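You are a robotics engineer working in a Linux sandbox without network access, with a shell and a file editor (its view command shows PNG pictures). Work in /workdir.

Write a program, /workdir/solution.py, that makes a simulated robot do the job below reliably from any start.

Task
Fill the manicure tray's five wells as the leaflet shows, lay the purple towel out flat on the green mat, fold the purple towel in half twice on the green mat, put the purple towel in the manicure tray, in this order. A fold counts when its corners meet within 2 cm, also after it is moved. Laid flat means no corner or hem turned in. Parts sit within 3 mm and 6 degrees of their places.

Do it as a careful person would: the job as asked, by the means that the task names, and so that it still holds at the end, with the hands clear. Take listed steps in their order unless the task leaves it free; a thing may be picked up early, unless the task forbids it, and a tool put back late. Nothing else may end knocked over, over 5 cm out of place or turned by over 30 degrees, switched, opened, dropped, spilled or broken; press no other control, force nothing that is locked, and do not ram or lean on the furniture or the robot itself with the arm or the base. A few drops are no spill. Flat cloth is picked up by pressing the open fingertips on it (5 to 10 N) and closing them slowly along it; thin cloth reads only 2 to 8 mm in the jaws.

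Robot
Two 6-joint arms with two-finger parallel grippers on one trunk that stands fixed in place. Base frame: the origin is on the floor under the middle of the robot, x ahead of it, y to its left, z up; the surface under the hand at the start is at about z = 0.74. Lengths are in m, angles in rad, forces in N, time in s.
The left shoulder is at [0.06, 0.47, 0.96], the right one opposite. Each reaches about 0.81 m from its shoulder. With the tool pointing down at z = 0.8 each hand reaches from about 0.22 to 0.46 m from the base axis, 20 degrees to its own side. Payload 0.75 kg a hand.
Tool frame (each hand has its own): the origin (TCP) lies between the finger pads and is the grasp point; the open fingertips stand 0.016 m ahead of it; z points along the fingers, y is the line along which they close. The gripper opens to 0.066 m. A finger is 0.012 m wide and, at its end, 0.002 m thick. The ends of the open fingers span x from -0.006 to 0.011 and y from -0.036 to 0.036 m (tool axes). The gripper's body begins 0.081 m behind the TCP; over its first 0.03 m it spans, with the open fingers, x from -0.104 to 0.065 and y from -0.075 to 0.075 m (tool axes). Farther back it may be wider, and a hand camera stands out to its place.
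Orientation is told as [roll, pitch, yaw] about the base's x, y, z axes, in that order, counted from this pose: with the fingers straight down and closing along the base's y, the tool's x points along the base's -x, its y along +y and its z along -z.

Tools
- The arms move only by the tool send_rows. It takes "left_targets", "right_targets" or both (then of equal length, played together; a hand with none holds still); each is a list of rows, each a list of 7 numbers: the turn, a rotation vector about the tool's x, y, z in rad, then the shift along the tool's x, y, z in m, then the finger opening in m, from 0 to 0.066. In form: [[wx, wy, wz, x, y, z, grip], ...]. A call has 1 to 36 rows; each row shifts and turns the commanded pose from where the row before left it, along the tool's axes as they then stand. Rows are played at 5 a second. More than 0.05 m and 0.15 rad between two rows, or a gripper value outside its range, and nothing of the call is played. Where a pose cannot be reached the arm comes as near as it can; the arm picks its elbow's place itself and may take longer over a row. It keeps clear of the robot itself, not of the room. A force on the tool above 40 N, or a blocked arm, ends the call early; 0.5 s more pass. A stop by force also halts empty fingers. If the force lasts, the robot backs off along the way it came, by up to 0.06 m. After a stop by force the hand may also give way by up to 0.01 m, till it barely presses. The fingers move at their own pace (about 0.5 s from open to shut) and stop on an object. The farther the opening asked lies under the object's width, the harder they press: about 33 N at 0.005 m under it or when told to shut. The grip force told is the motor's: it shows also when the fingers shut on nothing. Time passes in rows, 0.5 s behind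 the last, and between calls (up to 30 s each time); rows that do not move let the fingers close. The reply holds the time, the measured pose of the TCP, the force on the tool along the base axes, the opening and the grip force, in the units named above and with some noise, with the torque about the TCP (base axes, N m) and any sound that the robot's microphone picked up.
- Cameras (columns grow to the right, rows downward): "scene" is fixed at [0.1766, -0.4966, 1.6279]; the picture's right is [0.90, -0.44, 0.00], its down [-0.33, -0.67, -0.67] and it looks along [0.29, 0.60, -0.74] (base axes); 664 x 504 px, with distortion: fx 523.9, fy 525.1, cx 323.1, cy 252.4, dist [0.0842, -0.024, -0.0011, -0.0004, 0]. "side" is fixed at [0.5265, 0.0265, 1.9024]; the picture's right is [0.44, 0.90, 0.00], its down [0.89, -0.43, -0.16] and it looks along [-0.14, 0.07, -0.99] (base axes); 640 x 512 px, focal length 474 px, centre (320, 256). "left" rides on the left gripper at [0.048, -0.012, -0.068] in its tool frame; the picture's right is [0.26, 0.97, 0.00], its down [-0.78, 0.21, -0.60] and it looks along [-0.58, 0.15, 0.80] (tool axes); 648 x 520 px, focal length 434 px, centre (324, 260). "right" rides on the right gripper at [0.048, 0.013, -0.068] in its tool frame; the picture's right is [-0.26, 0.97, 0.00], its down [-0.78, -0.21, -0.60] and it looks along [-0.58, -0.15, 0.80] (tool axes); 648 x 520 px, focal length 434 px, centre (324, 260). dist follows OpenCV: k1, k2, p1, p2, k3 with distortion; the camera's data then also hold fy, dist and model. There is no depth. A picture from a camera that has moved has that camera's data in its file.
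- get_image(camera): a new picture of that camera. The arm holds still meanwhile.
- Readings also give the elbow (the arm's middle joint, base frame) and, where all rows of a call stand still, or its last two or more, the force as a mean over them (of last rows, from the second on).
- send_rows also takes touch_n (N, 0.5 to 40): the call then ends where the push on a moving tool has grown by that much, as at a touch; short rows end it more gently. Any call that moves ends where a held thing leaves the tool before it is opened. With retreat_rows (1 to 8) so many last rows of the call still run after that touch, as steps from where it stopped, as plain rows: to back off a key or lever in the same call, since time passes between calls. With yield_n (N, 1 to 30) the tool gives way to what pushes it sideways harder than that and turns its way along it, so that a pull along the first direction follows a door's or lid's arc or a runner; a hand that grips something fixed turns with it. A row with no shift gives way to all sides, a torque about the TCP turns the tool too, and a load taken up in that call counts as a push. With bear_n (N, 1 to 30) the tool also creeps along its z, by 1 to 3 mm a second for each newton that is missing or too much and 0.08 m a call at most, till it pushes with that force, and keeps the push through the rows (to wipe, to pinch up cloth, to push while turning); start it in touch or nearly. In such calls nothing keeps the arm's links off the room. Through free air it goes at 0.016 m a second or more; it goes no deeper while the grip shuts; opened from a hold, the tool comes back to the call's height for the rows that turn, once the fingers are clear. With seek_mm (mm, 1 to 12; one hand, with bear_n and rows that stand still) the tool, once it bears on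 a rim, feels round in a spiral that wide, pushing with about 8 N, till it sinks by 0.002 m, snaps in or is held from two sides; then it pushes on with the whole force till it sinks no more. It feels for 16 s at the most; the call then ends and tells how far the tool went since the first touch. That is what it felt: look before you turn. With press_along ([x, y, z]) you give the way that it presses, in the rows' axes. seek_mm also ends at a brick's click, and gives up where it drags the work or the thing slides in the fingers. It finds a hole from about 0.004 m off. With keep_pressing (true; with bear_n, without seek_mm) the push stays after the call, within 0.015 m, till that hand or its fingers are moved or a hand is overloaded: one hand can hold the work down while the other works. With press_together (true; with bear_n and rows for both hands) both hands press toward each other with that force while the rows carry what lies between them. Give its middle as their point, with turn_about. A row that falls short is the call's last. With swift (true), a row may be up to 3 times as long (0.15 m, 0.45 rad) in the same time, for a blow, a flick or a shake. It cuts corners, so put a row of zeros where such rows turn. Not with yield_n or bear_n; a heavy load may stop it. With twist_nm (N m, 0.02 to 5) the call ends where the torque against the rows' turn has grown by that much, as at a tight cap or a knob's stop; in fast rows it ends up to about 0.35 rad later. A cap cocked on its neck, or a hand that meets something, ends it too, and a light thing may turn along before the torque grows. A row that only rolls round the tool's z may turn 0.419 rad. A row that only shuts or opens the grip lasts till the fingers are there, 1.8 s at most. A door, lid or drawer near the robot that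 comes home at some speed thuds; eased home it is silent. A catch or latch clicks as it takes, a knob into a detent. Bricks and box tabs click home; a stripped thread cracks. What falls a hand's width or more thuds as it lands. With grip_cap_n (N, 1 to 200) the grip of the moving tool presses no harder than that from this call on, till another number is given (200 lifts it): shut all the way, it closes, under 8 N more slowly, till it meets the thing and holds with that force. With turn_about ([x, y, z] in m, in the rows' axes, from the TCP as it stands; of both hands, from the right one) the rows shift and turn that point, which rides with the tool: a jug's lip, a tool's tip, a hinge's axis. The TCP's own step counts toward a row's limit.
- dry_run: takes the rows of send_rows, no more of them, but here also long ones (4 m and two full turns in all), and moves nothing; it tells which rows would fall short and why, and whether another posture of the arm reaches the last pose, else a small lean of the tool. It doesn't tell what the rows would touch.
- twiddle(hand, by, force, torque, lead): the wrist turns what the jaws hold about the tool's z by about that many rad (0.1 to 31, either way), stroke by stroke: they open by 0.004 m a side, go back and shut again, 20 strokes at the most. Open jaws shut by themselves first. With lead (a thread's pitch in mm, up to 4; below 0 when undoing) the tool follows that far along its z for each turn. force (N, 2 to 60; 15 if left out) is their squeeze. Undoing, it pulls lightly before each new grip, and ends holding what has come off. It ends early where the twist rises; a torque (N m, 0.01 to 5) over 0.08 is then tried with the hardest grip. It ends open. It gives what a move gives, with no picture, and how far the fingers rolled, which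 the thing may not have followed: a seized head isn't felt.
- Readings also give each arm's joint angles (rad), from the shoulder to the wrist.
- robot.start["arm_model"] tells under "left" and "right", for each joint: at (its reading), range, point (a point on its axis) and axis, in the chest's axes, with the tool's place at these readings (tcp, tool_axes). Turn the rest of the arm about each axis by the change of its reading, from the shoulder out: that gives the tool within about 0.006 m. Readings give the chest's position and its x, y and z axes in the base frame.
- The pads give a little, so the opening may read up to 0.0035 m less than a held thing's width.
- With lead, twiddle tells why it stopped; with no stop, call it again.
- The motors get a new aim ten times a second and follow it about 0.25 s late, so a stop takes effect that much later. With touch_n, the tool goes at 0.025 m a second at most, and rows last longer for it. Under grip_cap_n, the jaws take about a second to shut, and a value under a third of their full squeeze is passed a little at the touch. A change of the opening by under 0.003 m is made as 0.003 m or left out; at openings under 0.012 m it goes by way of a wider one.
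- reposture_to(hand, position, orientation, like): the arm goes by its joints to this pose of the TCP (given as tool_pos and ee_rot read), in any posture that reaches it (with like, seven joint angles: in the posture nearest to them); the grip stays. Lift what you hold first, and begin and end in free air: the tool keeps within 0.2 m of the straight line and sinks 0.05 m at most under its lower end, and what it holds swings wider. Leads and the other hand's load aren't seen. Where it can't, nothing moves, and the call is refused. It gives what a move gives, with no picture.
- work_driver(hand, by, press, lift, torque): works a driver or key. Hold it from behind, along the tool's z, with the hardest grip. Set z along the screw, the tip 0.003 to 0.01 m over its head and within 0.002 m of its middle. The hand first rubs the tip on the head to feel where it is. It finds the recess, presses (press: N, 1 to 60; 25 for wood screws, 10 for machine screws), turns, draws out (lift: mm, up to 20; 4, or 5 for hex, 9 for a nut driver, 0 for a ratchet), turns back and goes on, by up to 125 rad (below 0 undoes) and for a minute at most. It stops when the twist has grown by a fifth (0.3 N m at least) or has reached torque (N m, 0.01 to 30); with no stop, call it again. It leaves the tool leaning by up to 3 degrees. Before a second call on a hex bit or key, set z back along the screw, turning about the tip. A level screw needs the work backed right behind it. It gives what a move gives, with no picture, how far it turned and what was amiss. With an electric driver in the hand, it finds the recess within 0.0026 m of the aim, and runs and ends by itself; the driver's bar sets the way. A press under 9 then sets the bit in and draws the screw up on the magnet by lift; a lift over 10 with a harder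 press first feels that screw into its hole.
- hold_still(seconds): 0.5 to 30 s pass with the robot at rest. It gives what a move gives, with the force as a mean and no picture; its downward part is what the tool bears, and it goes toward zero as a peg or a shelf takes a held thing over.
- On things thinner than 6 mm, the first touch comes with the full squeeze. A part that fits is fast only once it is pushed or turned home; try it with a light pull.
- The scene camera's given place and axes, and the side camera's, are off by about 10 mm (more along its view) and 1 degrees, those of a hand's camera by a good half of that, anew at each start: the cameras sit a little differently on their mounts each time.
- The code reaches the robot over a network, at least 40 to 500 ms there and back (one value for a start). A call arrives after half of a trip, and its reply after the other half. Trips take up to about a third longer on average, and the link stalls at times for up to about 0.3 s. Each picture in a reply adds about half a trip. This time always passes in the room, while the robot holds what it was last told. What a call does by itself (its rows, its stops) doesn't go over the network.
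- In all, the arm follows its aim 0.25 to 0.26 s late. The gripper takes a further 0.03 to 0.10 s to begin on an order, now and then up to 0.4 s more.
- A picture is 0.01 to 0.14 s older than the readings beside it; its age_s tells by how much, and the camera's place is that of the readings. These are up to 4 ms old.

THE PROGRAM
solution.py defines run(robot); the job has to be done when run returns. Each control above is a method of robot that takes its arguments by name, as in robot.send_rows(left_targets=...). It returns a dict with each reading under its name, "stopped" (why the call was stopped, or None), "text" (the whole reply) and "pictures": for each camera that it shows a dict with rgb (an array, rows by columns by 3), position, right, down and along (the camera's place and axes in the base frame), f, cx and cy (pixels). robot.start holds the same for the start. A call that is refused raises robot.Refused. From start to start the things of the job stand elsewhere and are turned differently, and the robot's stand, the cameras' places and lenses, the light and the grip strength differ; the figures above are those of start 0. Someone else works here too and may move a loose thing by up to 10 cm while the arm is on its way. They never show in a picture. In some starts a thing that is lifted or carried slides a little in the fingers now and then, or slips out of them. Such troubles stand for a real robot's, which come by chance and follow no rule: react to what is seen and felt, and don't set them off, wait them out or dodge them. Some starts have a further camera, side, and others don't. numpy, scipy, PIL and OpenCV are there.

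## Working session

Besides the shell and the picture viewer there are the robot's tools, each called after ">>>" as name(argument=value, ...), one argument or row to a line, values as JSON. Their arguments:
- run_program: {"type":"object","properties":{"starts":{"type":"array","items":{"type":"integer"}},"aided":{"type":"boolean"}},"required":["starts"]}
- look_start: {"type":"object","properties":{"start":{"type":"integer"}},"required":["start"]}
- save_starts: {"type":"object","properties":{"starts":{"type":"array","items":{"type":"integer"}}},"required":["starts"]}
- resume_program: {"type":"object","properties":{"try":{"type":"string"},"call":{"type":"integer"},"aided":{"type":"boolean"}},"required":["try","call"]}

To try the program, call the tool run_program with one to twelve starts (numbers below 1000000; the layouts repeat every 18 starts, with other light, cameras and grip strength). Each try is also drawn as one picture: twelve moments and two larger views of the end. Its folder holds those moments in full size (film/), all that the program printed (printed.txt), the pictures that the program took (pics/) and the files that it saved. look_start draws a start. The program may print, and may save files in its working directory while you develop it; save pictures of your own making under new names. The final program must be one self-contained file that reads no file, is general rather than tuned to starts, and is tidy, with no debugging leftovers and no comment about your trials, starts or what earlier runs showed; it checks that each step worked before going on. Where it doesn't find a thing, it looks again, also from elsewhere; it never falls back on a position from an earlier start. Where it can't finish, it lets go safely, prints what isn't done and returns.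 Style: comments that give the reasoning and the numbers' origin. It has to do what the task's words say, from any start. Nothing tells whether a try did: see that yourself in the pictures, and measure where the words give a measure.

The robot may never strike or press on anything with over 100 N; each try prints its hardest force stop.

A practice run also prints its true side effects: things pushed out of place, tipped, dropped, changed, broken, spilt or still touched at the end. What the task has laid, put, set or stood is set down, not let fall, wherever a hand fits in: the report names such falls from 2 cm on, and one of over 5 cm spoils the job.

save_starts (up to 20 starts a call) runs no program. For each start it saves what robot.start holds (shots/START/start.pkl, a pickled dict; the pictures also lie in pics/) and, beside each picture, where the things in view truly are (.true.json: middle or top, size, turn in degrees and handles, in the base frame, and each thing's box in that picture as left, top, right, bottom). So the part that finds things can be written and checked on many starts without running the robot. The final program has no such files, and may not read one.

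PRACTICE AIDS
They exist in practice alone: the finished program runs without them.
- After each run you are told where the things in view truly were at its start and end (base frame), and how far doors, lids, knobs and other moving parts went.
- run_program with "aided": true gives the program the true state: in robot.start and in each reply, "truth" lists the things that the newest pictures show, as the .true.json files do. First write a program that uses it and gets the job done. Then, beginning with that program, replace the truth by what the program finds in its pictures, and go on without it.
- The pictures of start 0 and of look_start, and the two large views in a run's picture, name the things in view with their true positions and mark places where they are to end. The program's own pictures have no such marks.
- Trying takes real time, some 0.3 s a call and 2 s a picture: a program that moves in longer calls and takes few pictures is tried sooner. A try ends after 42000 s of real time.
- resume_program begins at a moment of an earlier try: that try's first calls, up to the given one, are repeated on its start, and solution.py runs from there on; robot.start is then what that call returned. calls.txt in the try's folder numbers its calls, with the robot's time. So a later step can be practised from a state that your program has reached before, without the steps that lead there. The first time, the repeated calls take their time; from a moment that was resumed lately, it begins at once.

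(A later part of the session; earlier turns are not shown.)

```bash
cd /workdir && cat src/h_cloth.py src/j_job.py
```

```text
# ======================================================================================
# Seeing and holding cloth
# ======================================================================================

TOWEL = np.array([0.293, 0.396])             # width and length, measured on the flat towel
LAYER = 0.006                                # the height that each loose layer of it takes up
NIP = np.array([FINGER_MIDDLE, 0.0, TIP])    # where cloth leaves the jaws, in the tool's frame
BITE = 0.03                                  # how far inside a hem the inner fingertip comes down
HELD = 0.012                                 # most of that slides out again; this much stays in the jaws
NO_CLOTH = 0.0012                            # one layer reads 2.4 mm or more, empty jaws under 0.5 mm
RIDGE = 0.036                                # the breadth of cloth that is gathered into a ridge

# A way to take hold: what speaks against it, the line along which the jaws close, their opening,
# and the tool's poses with open and with shut jaws.
Pinch = collections.namedtuple("Pinch", "cost across opening wide shut")
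NO_PINCH = Pinch(np.inf, *[None] * 4)


def crossing(point, way, other_point, other_way):
    return point + way * ((other_point - point) @ left_of(other_way)) / (way @ left_of(other_way))


def colour_steps(view, start, end, z, offsets):
    """How sharply the colour changes across each of some parallel lines (NaN where a line is not seen).

    The lines lie 1 mm apart, at `offsets` to the left of start-end. The weave averages out along them.
    """
    lines = np.linspace(start, end, 16)[:, None] + offsets[:, None] * left_of(unit(end - start))
    pixels = view.project(at_height(lines, z))
    profile = np.log(sample(view.rgb, pixels) + 0.02).mean(axis=0)
    steps = np.abs(ndimage.correlate1d(profile, [-0.5, -0.5, 0, 0.5, 0.5], axis=0, mode="nearest")).max(axis=1)
    return np.where(view.shows(pixels).all(axis=0), steps, np.nan)


def wedge_scores(view, patch):
    """For each cell of a level patch, how plainly two hems start there that run about along its rows and columns."""
    pixels = view.project(patch)
    image = np.log(sample(view.rgb, pixels) + 0.02).astype(np.float32)
    size, starts = image.shape[:2], []
    for angle in np.r_[-30:31:6, 60:121:6]:
        turned = cv2.getRotationMatrix2D((size[0] / 2, size[1] / 2), float(angle), 1)
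        rows = cv2.blur(cv2.warpAffine(image, turned, size, borderMode=cv2.BORDER_REPLICATE), (7, 1))
        steps = np.abs(ndimage.gaussian_filter1d(rows, 1.0, axis=0, order=1)).max(axis=2)
        # Only the crests of narrow steps count, since the shading on a curved layer is broad. The weave gives 0.003.
        edges = np.maximum(ndimage.white_tophat(steps, size=(9, 1)) - 0.003, 0)
        edges = ndimage.maximum_filter1d(edges * (steps > 0.99 * ndimage.maximum_filter1d(steps, 3, axis=0)), 3, axis=0)
        edges /= edges + 0.008   # so a faint hem on cloth counts nearly as much as a plain one on the mat
        ahead, behind = (np.min([np.roll(edges, -cell, axis=1) for cell in cells], axis=0)
                         for cells in ((2, 7, 12, 17), (-6, -10)))
        starts.append(cv2.warpAffine(ahead - behind, turned, size, flags=cv2.WARP_INVERSE_MAP | cv2.INTER_LINEAR))
    cloth = ndimage.gaussian_filter(sample(view.paint("purple").view(np.uint8), pixels), 1.0) > 0.5
    cloth, shown = ndimage.binary_fill_holes(cloth), view.shows(pixels)
    wedges = np.reshape(starts, (2, -1, *size)).max(axis=1).min(axis=0).clip(0) * (grown(cloth, 4) & shrunk(shown, 4))
    # A corner that barely peeps out has no hems to speak of, but it leaves less than half of a small disc purple.
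    share = cv2.filter2D(cloth.astype(np.float32), -1, disc(6) / disc(6).sum())
    tips = 7 * (0.48 - share) * (cloth & shrunk(shown, 8) & (share > 0.15))
    return np.maximum(wedges, ndimage.maximum_filter(tips, 3))


def find_corners(views, frame):
    """The corners of stacked layers, in a frame that stands near them with its x and y axes about along their hems."""
    grid = Grid((-0.04, -0.04), (0.07, 0.07), 0.0005)
    heights = np.arange(MAT_Z + 0.001 - frame.p[2], 0.022, 0.0015)
    places = np.vstack([at_height(grid.xy[4:-30:2, 4:-30:2].reshape(-1, 2), z) for z in heights])
    eyes, scores = [frame.inner(view.pose.p) for view in views], []
    for view, eye in zip(views, eyes):
        wedges = ndimage.gaussian_filter(wedge_scores(view, frame.outer(at_height(grid.xy, 0.0))), 1.0)
        scores.append(sample(wedges, grid.cells(eye + (places - eye) * eye[2] / (eye[2] - places[:, 2:]))))
    scores, found = np.array(scores), []
    while True:
        joint = [0.4, 0.6] @ np.sort(scores, axis=0)[:2]   # a corner must show in all views, or plainly in all but one
        if joint.max() < 0.24:                             # wrinkles, and hems that only seem to cross, stay below this
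            break
        found.append(places[joint.argmax()])
        offsets = places - found[-1]
        scores[:, norm(offsets * [1, 1, 0.8]) < 0.005] = 0
        for ray, score in zip(found[-1] - eyes, scores):
            aside = (offsets - ray * offsets[:, 2:] / ray[2])[:, :2]
            # What lies on the same ray is accounted for now, and what lies under this layer cannot be seen.
            score[(norm(aside) < 0.003) | ((aside.min(axis=1) > -0.001) & (offsets[:, 2] < -LAYER))] = 0
    return np.reshape(found, (-1, 3))


class Footprint:
    """The ground that the towel covers: the places that look purple in every view that shows them."""

    def __init__(self, views, z=MAT_Z + LAYER / 2):
        self.views, self.z, self.grid = views, z, Grid(*WORK_AREA, 0.002)
        masks = [ndimage.binary_fill_holes(view.paint("purple")) for view in views]
        purple = painted_share(views, masks, at_height(self.grid.xy, z), 1) > 0.8
        patches = blobs(grown(shrunk(grown(purple, 3), 4), 1), 1000)   # closes slits and drops slivers
        if not patches:
            raise Setback("the towel is not to be seen there")
        self.mask = ndimage.binary_fill_holes(patches[0])
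        self.area = self.mask.sum() * self.grid.cell ** 2
        self.middle = self.grid.xy[self.mask].mean(axis=0)
        self.outline = self.grid.points(outlines(self.mask, 1.0)[0][0])

    def rim(self):
        """Spots all round, a little outside the outline."""
        return self.grid.points(outlines(grown(self.mask, 5))[0][0][::12])

    def corners(self, reach=14):
        """The outline's pointed places as (point, direction into the cloth, angle), sharpest first."""
        ring = self.outline
        before, after = (unit(np.roll(ring, shift, axis=0) - ring) for shift in (reach, -reach))
        inward = unit(before + after)
        convex = self.covers(ring + 0.008 * inward)
        angles = np.where(convex, np.arccos(np.clip((before * after).sum(axis=1), -1, 1)), np.pi)
        peaks = np.flatnonzero((angles == ndimage.minimum_filter1d(angles, reach + 1, mode="wrap")) & (angles < 2.7))
        return [(ring[i], inward[i], angles[i]) for i in sorted(peaks, key=angles.__getitem__)]

    def corner_near(self, corner, *ways):
        """Where two sides of the outline meet that run from about `corner` in about these directions."""
        for _ in range(3):
            sides = []
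            for way in ways:
                along, aside = (self.outline - corner) @ way, (self.outline - corner) @ left_of(way)
                # The tip itself is left out, since it may be rounded or stand up.
                near = (along > 0.018) & (along < 0.07) & (np.abs(aside) < np.minimum(0.8 * along, 0.04))
                slope, start = np.polyfit(along[near], aside[near], 1) if near.sum() > 10 else (0.0, 0.0)
                sides += [corner + start * left_of(way), way + np.clip(slope, -0.4, 0.4) * left_of(way)]
            corner = crossing(*sides)
        return corner

    def quad(self):
        """The corners of a four-sided outline, anticlockwise from the near right one."""
        box = cv2.boxPoints(cv2.minAreaRect(self.outline.astype(np.float32))).astype(float)
        box = box[np.argsort([heading(corner - box.mean(axis=0)) for corner in box])]
        return np.array([self.corner_near(box[i], unit(box[i - 1] - box[i]), unit(box[i - 3] - box[i])) for i in range(4)])

    def oblong(self, size, play):
        """The corners, once the outline is found to be a rectangle of this size with no more than `play` sticking out."""
        corners = self.quad()
        excess = np.sort(norm(corners - np.roll(corners, -1, axis=0))) - np.repeat(size, 2)
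        # The bend of a fold may take up nearly 3 cm of a side.
        if excess.min() < -0.028 or max(excess.max(), np.abs(hull_gap(self.outline, corners)).max()) > play:
            raise Setback("it does not lie neatly folded")
        return corners

    def covers(self, points):
        return sample(self.mask.view(np.uint8), self.grid.cells(points)) > 0.5

    def hem_share(self, start, end):
        """Along how much (0 to 1) of the line between two points an edge is to be seen."""
        stops, offsets = np.linspace(start, end, 15)[1:-1], np.arange(-0.02, 0.02, 0.001)
        steps = np.array([[colour_steps(view, a, b, self.z + LAYER, offsets).max() for view in self.views]
                          for a, b in zip(stops, stops[1:])])
        # Plain cloth gives steps of 0.03, a hem 0.3 and more; a shadow's edge is in few of the views.
        return np.mean(2 * (steps > 0.1).sum(axis=1) > np.isfinite(steps).sum(axis=1))


class Hands:
    """Pinching, carrying and letting go of cloth. Places are those of the nip between the fingertips."""

    def __init__(self, bench):
        self.bench, self.rig = bench, bench.rig
        self.holding = {}   # side -> the hand's yaw less the heading of the finger that came down on the cloth
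        self.blanks = {side: self.rig.look(side) for side in SHOULDER}
        for view in self.blanks.values():   # these only tell what a camera would see past the open fingers
            view.hidden[:] = False
            self.rig.hide_fingers(view, OPEN)

    def nip(self, side):
        return self.rig.aim[side].outer(NIP)

    def lean(self, side):
        """The level vector towards which, and by whose length, the fingers are swung from straight down."""
        fingers = self.rig.aim[side].R[:, 2]
        return unit(fingers[:2]) * np.arccos(np.clip(-fingers[2], -1, 1))

    def yaw(self, side):
        """Where the hand's camera would face if the fingers were swung straight down."""
        swing = tool_axes(0.0, norm(self.lean(side)), heading(self.lean(side))) @ DOWN_POSE
        return heading(-swing.T @ self.rig.aim[side].R[:, 0])

    def pose_at(self, side, point, yaw, lean=(0.0, 0.0)):
        """The hand with its nip at a point, leaning as nearly as wanted as the arm's reach lets it."""
        way = outward(side, point)[:2]
        most = min(1.5, 0.78 + 4 * max(0.0, point[2] - MAT_Z - 0.01))   # more, and the hand's body would touch down
        for share in (1.0, 0.8, 0.6, 0.4, 0.2, 0.0):
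            for extra in np.arange(0, 1.6, 0.04):
                swing = np.multiply(lean, share * np.clip(1.3 - extra, 0, 1)) + extra * way
                R = tool_axes(yaw, min(norm(swing), most), heading(swing))
                tool = Pose(point - R @ NIP, R)
                if self.bench.allows(side, tool, 0.01):
                    # A lean that is merely wished for must not straighten the wrist or come near anything.
                    q = joints_for(side, tool)
                    if not share or (q[4] * np.cos(q[3]) > 0.3 and self.bench.gap(arm_points(side, tool), ground=False) > 0.015):
                        return tool
                    break
        raise Setback("the towel would have to go beyond the arm's reach")

    # ---- taking hold ----

    @staticmethod
    def astride(toe, across, R, opening, roll):
        """The tool with its outer fingertip at `toe`, rolled so that the inner one is the higher."""
        R = turn(-roll * at_height(left_of(across), 0.0)) @ R
        return Pose(toe + R[:, 1] * np.sign(R[:2, 1] @ across) * opening / 2 - R @ NIP, R)

    def pinch_plan(self, side, edge, inward, layers=1, slack=0.5, ending=None):
        """The best way to pinch an edge of the cloth.

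        The jaws close along `inward`, or up to `slack` radians off it. The inner fingertip pins the
        cloth and stays put; the outer one slides along the ground and turns the hem up. `ending` is
        the heading that the inner finger is to get later, for which the wrist must have room.
        """
        def fits(tool, width):
            return self.bench.allows(side, tool, 0.008) and self.bench.room(side, tool, width, ["tray"], touching=True) > 0.004

        bite, margin = BITE + 0.01 * min(layers - 1, 2), 0.006 + 0.002 * layers
        opening = bite + margin
        roll = 0.004 * (layers - 1) / opening   # pressed layers are 4 mm thick
        best = NO_PINCH
        for off in sorted(np.linspace(-slack, slack, 1 + 2 * int(np.ceil(slack / 0.13))), key=abs):
            across = towards(heading(inward) + off)
            pin = edge + inward * bite
            level = self.bench.ground([pin, pin - across * opening])[:, 2].max()
            bearing = heading(outward(side, pin)) - (0 if ending is None else wrap(ending - heading(inward)) / 2)
            yaw = bearing + wrap(heading(across) + np.pi / 2 - bearing, np.pi)
            for lean in np.arange(0, 0.8, 0.06) * np.sign(towards(yaw) @ outward(side, pin)[:2]):
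                cost = abs(off) + 0.6 * lean ** 2
                if cost >= best.cost:
                    break
                R = tool_axes(yaw, lean, yaw)
                wide = self.astride(at_height(pin - across * opening, level), across, R, opening, roll)
                shut = self.astride(at_height(pin, level + min(0.6 * roll * opening, 0.003)), across, R, 0.0, 1.5 * roll)
                if fits(wide, opening) and fits(shut, 0.0):
                    best = Pinch(cost, across, opening, wide, shut)
        return best

    def ridge_plan(self, side, point, across):
        """A plan like that for gathering a ridge at a point, with both fingertips on the cloth."""
        bearing = heading(outward(side, point))
        yaw = bearing + wrap(heading(across) + np.pi / 2 - bearing, np.pi)
        for lean in np.arange(0.3, 0.8, 0.06):
            R = tool_axes(yaw, lean, yaw)
            tool = Pose(self.bench.ground(point) - R @ NIP, R)
            if self.bench.allows(side, tool, 0.008):
                return Pinch(0.6 * lean ** 2, across, RIDGE, tool, tool)
        return NO_PINCH

    def pinch(self, plans):
        """Carry out a pinch plan with each named hand, and lift the cloth a little."""
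        rig = self.rig
        if any(plan is NO_PINCH for plan in plans.values()):
            raise Setback("that part of the towel is out of reach")
        _, across, openings, wide, shut = (dict(zip(plans, part)) for part in zip(*plans.values()))
        idle = {side: self.bench.hub(side) for side in SHOULDER.keys() - plans.keys() - self.holding.keys()}
        if idle:
            self.bench.travel(idle)
        self.bench.travel({side: tool.shifted(UP * 0.09) for side, tool in wide.items()}, TABLE_Z + 0.16, grips=openings)
        rig.creep({side: tool.shifted(UP * 0.03) for side, tool in wide.items()}, [0.5, 1.0])
        heights = self.press_down(wide, 0.03)
        self.spy("down", plans)
        rig.follow({side: [shut[side].shifted(UP * heights[side])] for side in plans}, 0.002,
                   grips={side: 0.0 for side in plans}, rest=3, grip_cap_n=200)
        self.holding.update({side: wrap(self.yaw(side) - heading(across[side])) for side in plans})
        self.spy("shut", plans)
        for side in plans:
            rig.trim[side][:] = 0
        rig.follow({side: [shut[side].shifted(UP * 0.045)] for side in plans}, 0.012)
        self.spy("up", plans)
        self.check_hold()

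    def press_down(self, tools, height):
        """Lower the hands step by step from a height above these poses until they press. Returns the last heights."""
        # An arm gives the more, the farther it reaches; so much too deep presses with about 10 N.
        gives = {side: np.interp(norm((tool.p - SHOULDER[side])[:2]), [0.3, 0.7], [0.002, 0.013]) for side, tool in tools.items()}
        heights, going = dict.fromkeys(tools, height), list(tools)
        while going:
            heights.update({side: max(heights[side] - 1.4 * gives[side], -gives[side]) for side in going})
            self.rig.follow({side: [tools[side].shifted(UP * heights[side])] for side in going}, 0.008)
            # Cloth that is thicker than was thought ends it early.
            going = [side for side in going if heights[side] > -gives[side] and self.rig.miss(side)[5] > -1.8 * gives[side]]
        return heights

    def check_hold(self):
        if any(self.rig.width(side) < NO_CLOTH for side in self.holding):
            raise Setback("the towel is not in the fingers")

    def spy(self, tag, sides):
        pass

    # ---- carrying ----

    def carry(self, paths, faces=None, leans=None, step=0.025, rest=0):
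        """Take the nips through their lists of points.

        On the way each hand swings evenly to its lean, and turns until the finger that came
        down on the cloth is on the side that `faces` gives as a heading.
        """
        poses = {}
        for side, path in paths.items():
            line = np.vstack([self.nip(side), path])
            shares = np.linspace(0, 1, 1 + len(path) * max(1, 8 // len(path)))[1:]
            points = np.array([np.interp(shares, np.linspace(0, 1, len(line)), axis) for axis in line.T]).T
            # Counted from the arm's own direction, the yaw never passes through the wrist's stop.
            first = last = wrap(self.yaw(side) - heading(outward(side, line[0])))
            if faces:
                last += wrap(faces[side] + self.holding[side] - heading(outward(side, line[-1])) - first)
            last = np.clip(last, -2.7, 2.7)
            lean, new_lean = self.lean(side), leans[side] if leans else 0.0
            poses[side] = [self.pose_at(side, point, heading(outward(side, point)) + first + share * (last - first),
                                        lean + share * (new_lean - lean)) for point, share in zip(points, shares)]
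        self.rig.follow(poses, step, rest=rest)
        self.check_hold()

    def settle(self, points):
        """Bring the nips the last few centimetres to their points, as exactly as may be."""
        for side in points:
            self.rig.retrim(side)
        self.rig.creep({side: self.pose_at(side, point, self.yaw(side), self.lean(side)) for side, point in points.items()},
                       [0.6, 1.0], 0.01)
        self.spy("laid", points)

    def let_go(self, backs):
        """Open the named hands and draw each away along its level direction, then up."""
        rig = self.rig
        rig.set_jaws({side: [min(OPEN, max(0.0, rig.width(side)) + 0.018)] for side in backs})
        for side in backs:
            self.holding.pop(side, None)
            rig.trim[side][5] = max(rig.trim[side][5], 0.0) + 0.008   # friction now works the other way
        self.spy("open", backs)
        rig.follow({side: [rig.aim[side].shifted(at_height(0.025 * back, z)) for z in (0.025, 0.09)]
                    for side, back in backs.items()}, 0.015)
        rig.set_jaws({side: [OPEN] for side in backs})

    # ---- looking ----

    def glance(self, spots, views, distance):
        """One more registered view by each free hand, from where it best shows the spots least seen so far."""
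        bench, spots = self.bench, at_height(spots, MAT_Z)
        need = 0.2 ** sum((view.shows(view.project(spots)) for view in views), np.zeros(len(spots)))
        free = [side for side in SHOULDER if side not in self.holding]
        free.sort(key=lambda side: norm(spots.mean(axis=0) - SHOULDER[side]))
        goals, lookers = {}, []
        for side in free:
            other = goals.get(OTHER[side], None if OTHER[side] in free else self.rig.aim[OTHER[side]])
            posts = (tool for tool in self._posts(side, spots, need / need.sum(), distance, views)
                     if other is None or bench.apart(side, tool, other) > 0.07)
            goals[side] = next(posts, None)
            lookers += [side] * bool(goals[side])
            goals[side] = goals[side] or bench.hub(side)
        bench.travel(goals, rest=1)
        fresh = [self.rig.look(side) for side in lookers]
        if fresh:
            bench.register(fresh)
        return fresh

    def close_posts(self, side, point, inward):
        """Three poses, well apart, from which a hand sees a corner of the cloth from near by and from outside."""
        bench, posts = self.bench, []
        for offset, lean in itertools.product(np.arange(-2.4, 2.5, 0.4), (-0.25, 0.0, 0.3)):
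            tools = (bench.viewpoint(side, point, heading(inward) + offset, distance, lean) for distance in (0.17, 0.2, 0.24, 0.3))
            for tool in itertools.islice(filter(None, tools), 1):
                ray = (tool @ self.rig.cal.mount[side]).p - point
                if bench.gap(np.linspace(point, point + ray, 20), ["tray"], ground=False) > 0.01:
                    posts.append((tool, unit(ray), 5 * norm(ray) + abs(unit(ray)[:2] @ inward + 0.45) - unit(ray)[2]))
        if len(posts) < 3:
            raise Setback("its corners cannot be looked at")
        best = min(itertools.combinations(posts, 3), key=lambda three: np.mean([cost for _, _, cost in three])
                   - min(0.45, *(norm(a[1] - b[1]) for a, b in itertools.combinations(three, 2))))
        return [tool for tool, _, _ in best]

    def _posts(self, side, spots, weights, distance, views):
        """Poses to look from, best first: steep, near, clear of the fingers, and soon got to."""
        blank, middle, posts = self.blanks[side], (spots.mean(axis=0) + weights @ spots) / 2, []
        for yaw in heading(outward(side, middle)) + np.arange(-2.5, 2.6, 0.5):
            for lean, more in ((-0.2, 0.0), (0.15, 0.08), (0.45, 0.0), (0.5, 0.15)):
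                tool = self.bench.viewpoint(side, middle, yaw, distance + more, lean)
                if tool is None or tool.p[1] * MIRROR[side] > -0.02:   # each hand keeps to its own side
                    continue
                camera = tool @ self.rig.cal.mount[side]
                if all(norm(camera.p - view.pose.p) > 0.25 * distance for view in views):
                    pixels, rays = blank.project(spots, camera), camera.p - spots
                    clear = np.all([blank.shows(pixels + [margin, 10], 20) for margin in (-15, 15)], axis=0)
                    worth = weights @ (clear * unit(rays)[:, 2] * np.sqrt(distance / norm(rays)))
                    posts.append((worth - 0.04 * norm(self.rig.aim[side].twist_to(tool)[:3]), tool))
        return [tool for _, tool in sorted(posts, key=lambda post: -post[0])]


# ======================================================================================
# The job
# ======================================================================================

def run(robot):
    troubles = (Setback, Failure, robot.Refused)
    bench = Bench(Rig(robot))
    worker = filling = Filling(bench)
    undone = "filling the wells, and laying out, folding and putting away the towel"
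    try:
        filling.run()
        undone = "laying out, folding and putting away the towel"
        worker = Towel(bench)
        worker.run()
        worker, undone = filling, "keeping the parts in their wells"
        for part in PARTS:   # the towel passed close by them
            filling.seat(part)
        print("Done: the wells are filled, and the towel lies folded in the tray.")
    except troubles as trouble:
        print(f"Not done: {undone} ({trouble}).")
        with contextlib.suppress(*troubles):
            worker.put_down()
    with contextlib.suppress(*troubles):
        bench.travel({side: bench.hub(side) for side in SHOULDER})
```

```bash
cd /workdir && cat src/e_parts.py
```

```text
# ======================================================================================
# The five parts, and finding them in pictures
# ======================================================================================

TRAY_TOP = LANDMARKS["tray"][2]
COMPARTMENT = ((-0.130, -0.12), (0.068, 0.12))   # for the towel, in the tray's frame
TRAY_FLOOR = 0.006                               # of that compartment
WELL_X, WELL_FLOOR = 0.1027, 0.008               # the row of wells


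def circle(count):
    return towards((np.arange(count) + 0.5) * 2 * np.pi / count).T


class Part:
    """A part as a stack of convex pieces. Its frame stands in its foot, x pointing at the label."""

    def __init__(self, name, paint, well_y, profiles, grip_z, painted=-1, square=False, label=None):
        """All lengths in mm. `profiles` holds (height, radius) rows for each piece, top piece first;
        `painted` tells which piece has the paint; `label` is (from z, to z, half its angle)."""
        self.name, self.paint, self.square = name, paint, square
        self.profiles = [np.array(profile) / 1000 for profile in profiles]
        ring = 0.88 * np.sign(circle(16)) + 0.12 * circle(16) if square else circle(32)   # rounded corners
        self.solids = [np.vstack([at_height(ring * r, z) for z, r in profile]) for profile in self.profiles]
        self.skin = np.vstack([at_height(ring[::len(ring) // 8] * r, z) for profile in self.profiles
                               for a, b in zip(profile, profile[1:]) for z, r in np.linspace(a, b, 3)])
        self.height, self.radius = np.vstack(self.profiles).max(axis=0)
        self.grip_z = grip_z / 1000
        self.grip_width = self.width_at(self.grip_z - TIP)   # the fingertips meet the widest place
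        self.label = label and (label[0] / 1000, label[1] / 1000, label[2])
        # The leaflet shows the labels facing the towel's compartment.
        self.well = Pose([WELL_X, well_y / 1000, WELL_FLOOR], turn_z(np.pi))
        heights, radii = self.profiles[painted].T
        radius, (low, high) = radii.max(), heights[radii == radii.max()]
        self.middle = UP * (low + high) / 2
        self.within = at_height(circle(12)[np.arange(12) * 5 % 12] * 0.6 * radius,
                                self.middle[2] + np.linspace(-0.42, 0.42, 12) * (high - low))
        # From straight above, the paint shows only in a ring round the cap.
        self.swatches = np.vstack([self.within, at_height(circle(6) * 0.88 * radius, high)])

    def width_at(self, z):
        return 2 * np.interp(z, *np.vstack(self.profiles[::-1]).T)

    def distance(self, points):
        radial = np.abs(points[:, :2]).max(axis=1) if self.square else norm(points[:, :2])
        flat = np.c_[radial, points[:, 2]]
        return np.min([box_distance(flat, (-1, profile[0, 0]), profile.max(axis=0)[::-1])
                       for profile in self.profiles], axis=0)


# In the order of the leaflet's steps, each with the well that the leaflet gives it.
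# The shapes are measured in close-up pictures.
REMOVER = ([(82, 10.5), (98, 10.5), (99, 9.7)], [(0, 17), (1, 17.8), (72, 17.8), (82, 10.5)])
JAR = ([(39.9, 17.9), (40, 17.9)], [(0, 22.1), (24, 22.6), (38, 22.6), (39.9, 20.8)])
POLISH = ([(37, 7.9), (69, 6.4), (70, 5.7)], [(0, 13.5), (1, 14.4), (29, 14.4), (37, 8)])
PARTS = (Part("remover bottle", "blue", 99.8, REMOVER, 66, label=(28, 60, 1.31)),
         Part("nail buffer", "orange", 49.3, ([(0, 12.2), (89.8, 12.2)],), 74, square=True),
         Part("cream jar", "mint", -3.2, JAR, 38, painted=0),
         Part("red polish", "red", -56.2, POLISH, 59, label=(14.5, 26, 0.80)),
         Part("pink polish", "pink", -103.2, POLISH, 59, label=(14.5, 26, 0.80)))


def turn_wells_forward(views, place):
    """Of the four ways round that the nearly square tray may lie, the one whose wells show.

    An empty well is darker than the wood round it, and a filled one is not wood at all.
    """
    inside, outside = (np.vstack([part.well.p[:2] + circle(12) * (part.radius + beyond) for part in PARTS])
                       for beyond in (-0.003, 0.006))
    shifts = Grid((-0.02, -0.02), (0.021, 0.021), 0.003).xy.reshape(-1, 1, 2)
    best = (-np.inf, None)
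    for yaw in place[2] + np.arange(4) * np.pi / 2:
        score = 0
        for view in views:
            wood = np.where(view.paint("wood") & ~view.hidden, np.log(view.value + 0.02), np.nan)
            pixels = [view.project(at_height(spots @ turn_z(yaw)[:2, :2].T + place[:2] + shifts, TABLE_Z + TRAY_TOP))
                      for spots in (outside, inside)]
            step = np.nan_to_num(sample(wood, pixels[0]) - sample(wood, pixels[1])) * view.shows(pixels[0])
            score = score + np.clip(step, -0.3, 0.3).sum(axis=1)
        if score.max() > best[0]:
            best = (score.max(), np.r_[place[:2] + shifts[score.argmax(), 0], wrap(yaw)])
    return best[1]


def rim(view, part, pose):
    """Points (in the part's frame) round its pieces' outlines in a view, with their outward normals."""
    points, normals, in_front = [], [], []
    for corners in part.solids:
        pixels = view.project(pose.outer(corners))
        ring = cv2.convexHull(pixels.astype(np.float32), returnPoints=False)[:, 0]
        ring = np.r_[ring, ring[0]]
        sides = np.diff(pixels[ring], axis=0)
        run = np.r_[0, np.cumsum(norm(sides))]
        count = 96 // len(part.solids)
        along = np.interp((np.arange(count) + 0.5) * run[-1] / count, run, np.arange(len(run)))
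        i = np.minimum(along.astype(int), len(sides) - 1)
        spots = corners[ring[i]] + (along - i)[:, None] * (corners[ring[i + 1]] - corners[ring[i]])
        seen = view.project(pose.outer(spots))
        sunk = np.all(np.abs(view.tray.inner(pose.outer(spots))) < LANDMARKS["tray"] * [0.5, 0.5, 1], axis=1)
        keep = view.shows(seen, 6) & ~(sunk & upright(pose))
        for cover in in_front:
            keep &= hull_gap(seen, cover) > 1
        points.append(spots[keep])
        normals.append(-left_of(unit(sides[i]))[keep])
        in_front.append(pixels)
    return np.vstack(points), np.vstack(normals)


def edge_strength(view, pixels, normals):
    """How clearly (0 to 1) the colour changes across each pixel along its normal."""
    before, after = (sample(view.rgb, pixels + sign * normals) + 0.04 for sign in (-1, 1))
    bright = [colour.sum(axis=-1, keepdims=True) for colour in (before, after)]
    # Tint counts for more than brightness, which shadows change too.
    step = np.hypot(8 * norm(after / bright[1] - before / bright[0]), np.log(bright[1] / bright[0])[..., 0])
    return step / (step + 0.25) * view.shows(pixels)


TRIAL_STEPS = np.random.default_rng(0).normal(size=(3000, 8)) * np.linspace(0, 1.5, 3000)[:, None] ** 0.5


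def fit_outline(views, part, guess, modes):
    """The pose near `guess` at which a part's outline lies on edges in the views.

    Each row of `modes` is a twist by which the guess may well be off. Also returns the share
    of the outline that found an edge.
    """
    modes = np.asarray(modes, float)
    off, support, ticks = np.zeros(len(modes)), 0.0, np.arange(-30, 31)
    # Rounds of random search, each narrower, settle which edges are meant; least squares finish.
    for breadth in (1.0, 0.4, 0.15, 0, 0):
        pose = guess.nudged(off @ modes)
        rates, strengths, noises = [], [], []
        for view in views:
            points, normals = rim(view, part, pose)
            pixels = view.project(pose.outer(points))
            moved = [view.project(pose.nudged(0.01 * mode).outer(points)) - pixels for mode in modes]
            rate = (np.array(moved) * normals).sum(axis=-1).T / 0.01
            noise = np.hypot(0.5, 0.0004 / view.pixel_size(pose.p))   # pixels; includes the camera's play
            tick = np.maximum(0.08 * breadth * norm(rate), 0.12 * noise)
            where = pixels[:, None] + (tick[:, None] * ticks)[..., None] * normals[:, None]
            strengths.append(edge_strength(view, where, (np.maximum(tick, max(noise, 1))[:, None] * normals)[:, None]))
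            rates.append(rate / tick[:, None])
            noises.append(noise / tick)
        if sum(map(len, rates)) < 12:
            return guess, 0.0
        rates, strengths, noises = np.vstack(rates), np.vstack(strengths), np.concatenate(noises)
        rows = np.arange(len(rates))
        if breadth:
            trials = TRIAL_STEPS[:, :len(modes)] * breadth
            reached = np.clip(np.round(trials @ rates.T).astype(int), ticks[0], ticks[-1]) - ticks[0]
            scores = ndimage.gaussian_filter1d(strengths, 1.5, axis=1)[rows, reached].sum(axis=1)
            off = off + trials[np.argmax(scores - 0.5 * ((off + trials) ** 2).sum(axis=1))]
            continue
        peaks = strengths == ndimage.maximum_filter1d(strengths, 13, axis=1)
        nearest = np.argmax(peaks * strengths / (1 + (ticks / (2 * noises[:, None])) ** 2), axis=1)
        errors, clear = ticks[nearest] / noises, strengths[rows, nearest]
        slopes = rates / noises[:, None]
        weighted = slopes.T * (0.3 * clear / (1 + (errors / 2) ** 2) ** 2)
        off = off + np.linalg.solve(weighted @ slopes + np.eye(len(off)), weighted @ errors - off)
        support = np.mean((np.abs(errors) < 2.2) & (clear > 0.17))
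    return guess.nudged(off @ modes), float(support)


def loose_modes(shift, spin=0.0, tilt=0.0):
    """Modes for fit_outline of a thing that rests on the table."""
    modes = np.diag([tilt, tilt, spin, shift, shift, 0.001 + 0.02 * tilt])
    return modes[modes.any(axis=1)]


def painted_share(views, masks, points, fewest=2):
    """For each point, the share of the views showing it (`fewest` at least) in which it has the paint."""
    votes = seen = 0
    for view, mask in zip(views, masks):
        pixels = view.project(points)
        shown = view.shows(pixels)
        votes, seen = votes + shown * sample(mask.view(np.uint8), pixels), seen + shown
    return votes / np.maximum(seen, fewest)


def best_views(views, point, count):
    """The nearest views that show a point."""
    showing = [view for view in views if view.shows(view.project([point]), 15)[0]]
    return sorted(showing, key=lambda view: view.pixel_size(point))[:count]


def upright(pose):
    return pose.R[2, 2] > 0.97


def fit_part(views, part, guesses, modes):
    """The best fit from several guesses, and its credit: how well (0 to 1) edges and paint bear it out."""
    pose, support = max((fit_outline(views, part, guess, modes) for guess in guesses), key=lambda fit: fit[1])
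    views = [view for view in views if view.shows(view.project(pose.outer(part.swatches))).any()]
    if not views:
        return pose, support
    share = painted_share(views, [view.paint(part.paint) for view in views], pose.outer(part.swatches), 1)
    # A label, a cap or a glint may take up much of the paint, so the best spots count.
    return pose, support * min(1.0, np.sort(share)[-3:].mean() / 0.45)


def fit_resting(views, part, guess, shift):
    """Fit a part that stands or lies within about `shift` of a guess, turned any way."""
    if not upright(guess):
        return fit_part(views, part, [guess], loose_modes(shift, 0.15, 0.1))
    spins = np.arange(5) * np.pi / 10 if part.square else [0.0]
    return fit_part(views, part, [Pose(guess.p, guess.R @ turn_z(spin)) for spin in spins],
                    loose_modes(shift, 0.12 * part.square))


def lying_postures(part):
    """The part on its side at the origin, pointing in each of 16 directions."""
    axes = [turn_z(yaw) @ turn([0, np.pi / 2, 0]) for yaw in np.arange(16) * np.pi / 8]
    return [Pose(UP * part.radius - R @ part.middle, R) for R in axes]


def search_part(views, part, spots):
    """The likeliest pose of a part that stands or lies on one of the spots, and its credit."""
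    masks = [cv2.medianBlur(view.paint(part.paint).view(np.uint8), 3) > 0 for view in views]
    round_about = at_height(circle(8) * (1.5 * part.radius + 0.006), 0.0)
    best = (0.0, None)
    for kinds in ([Pose(np.zeros(3), np.eye(3))], lying_postures(part)):
        lift = kinds[0].outer(part.middle)
        share = painted_share(views, masks, spots + lift)
        likely = spots[np.argsort(-share)[:1500]]
        # A wide patch of the same colour is something else.
        spill = painted_share(views, masks, likely[:, None] + lift + round_about).mean(axis=1)
        scores = np.array([painted_share(views, masks, likely[:, None] + posture.outer(part.within)).mean(axis=1)
                           for posture in kinds]) - 0.6 * spill
        for _ in range(3 if len(kinds) == 1 else 4):
            kind, spot = np.unravel_index(scores.argmax(), scores.shape)
            if scores[kind, spot] < 0.1:
                break
            alike = np.abs(wrap(np.arange(len(kinds)) - kind, len(kinds))) < 6
            scores[np.ix_(alike, norm(likely - likely[spot]) < 0.03)] = 0
            guess = kinds[kind].shifted(likely[spot])
            pose, credit = fit_resting(best_views(views, guess.outer(part.middle), 4), part, guess, 0.004)
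            credit *= 1.0 if upright(guess) else 0.9   # likelier to be standing than to have fallen over
            if credit > best[0]:
                best = (credit, pose)
        if best[0] > 0.65:
            break
    return best[1], best[0]


def read_label(views, part, pose):
    """By how much a standing bottle's label is turned from its frame's x, and how sure that is (rad)."""
    low, high, half = part.label
    ring = circle(240)
    angles = heading(ring.T)
    votes = np.zeros(len(ring))
    # Three rows on the label, and one each just below and above it, where the paint runs all round.
    heights = np.r_[low + np.array([0.1, 0.5, 0.9]) * (high - low), high + 0.002, low - 0.003]
    if np.all(np.abs(views[0].tray.inner(pose.p)) < LANDMARKS["tray"] * [0.5, 0.5, 0.7]):
        heights = heights[:-1]   # a well hides the lowest row
    for view in best_views(views, pose.outer(part.middle), 6):
        own, support = fit_outline([view], part, pose, loose_modes(0.001))
        pixels = view.project(own.outer([at_height(ring * part.radius, z) for z in heights]))
        facing = ring @ unit(own.inner(view.pose.p) - UP * high)[:2]
        # At a grazing angle the gloss makes the paint look as pale as the label.
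        clear = (facing > 0.33) & view.shows(pixels).all(axis=0) & (support > 0.45)
        clear &= sample(view.paint(part.paint).view(np.uint8), pixels[3:]).min(axis=0) > 0.5
        sat = sample(view.sat, pixels)
        paleness = 1 - sat[:3].mean(axis=0) / (0.6 * sat[3:].mean(axis=0) + 1e-3)
        votes += clear * np.clip(2 * paleness, -1, 1) * (facing * 0.001 / view.pixel_size(pose.p)) ** 2
    scores = (np.abs(wrap(angles[:, None] - angles)) < half) @ votes
    plausible = scores > scores.max() - 0.5
    middle = heading(ring[plausible].mean(axis=0))
    return middle, np.abs(wrap(angles[plausible] - middle)).max()
```

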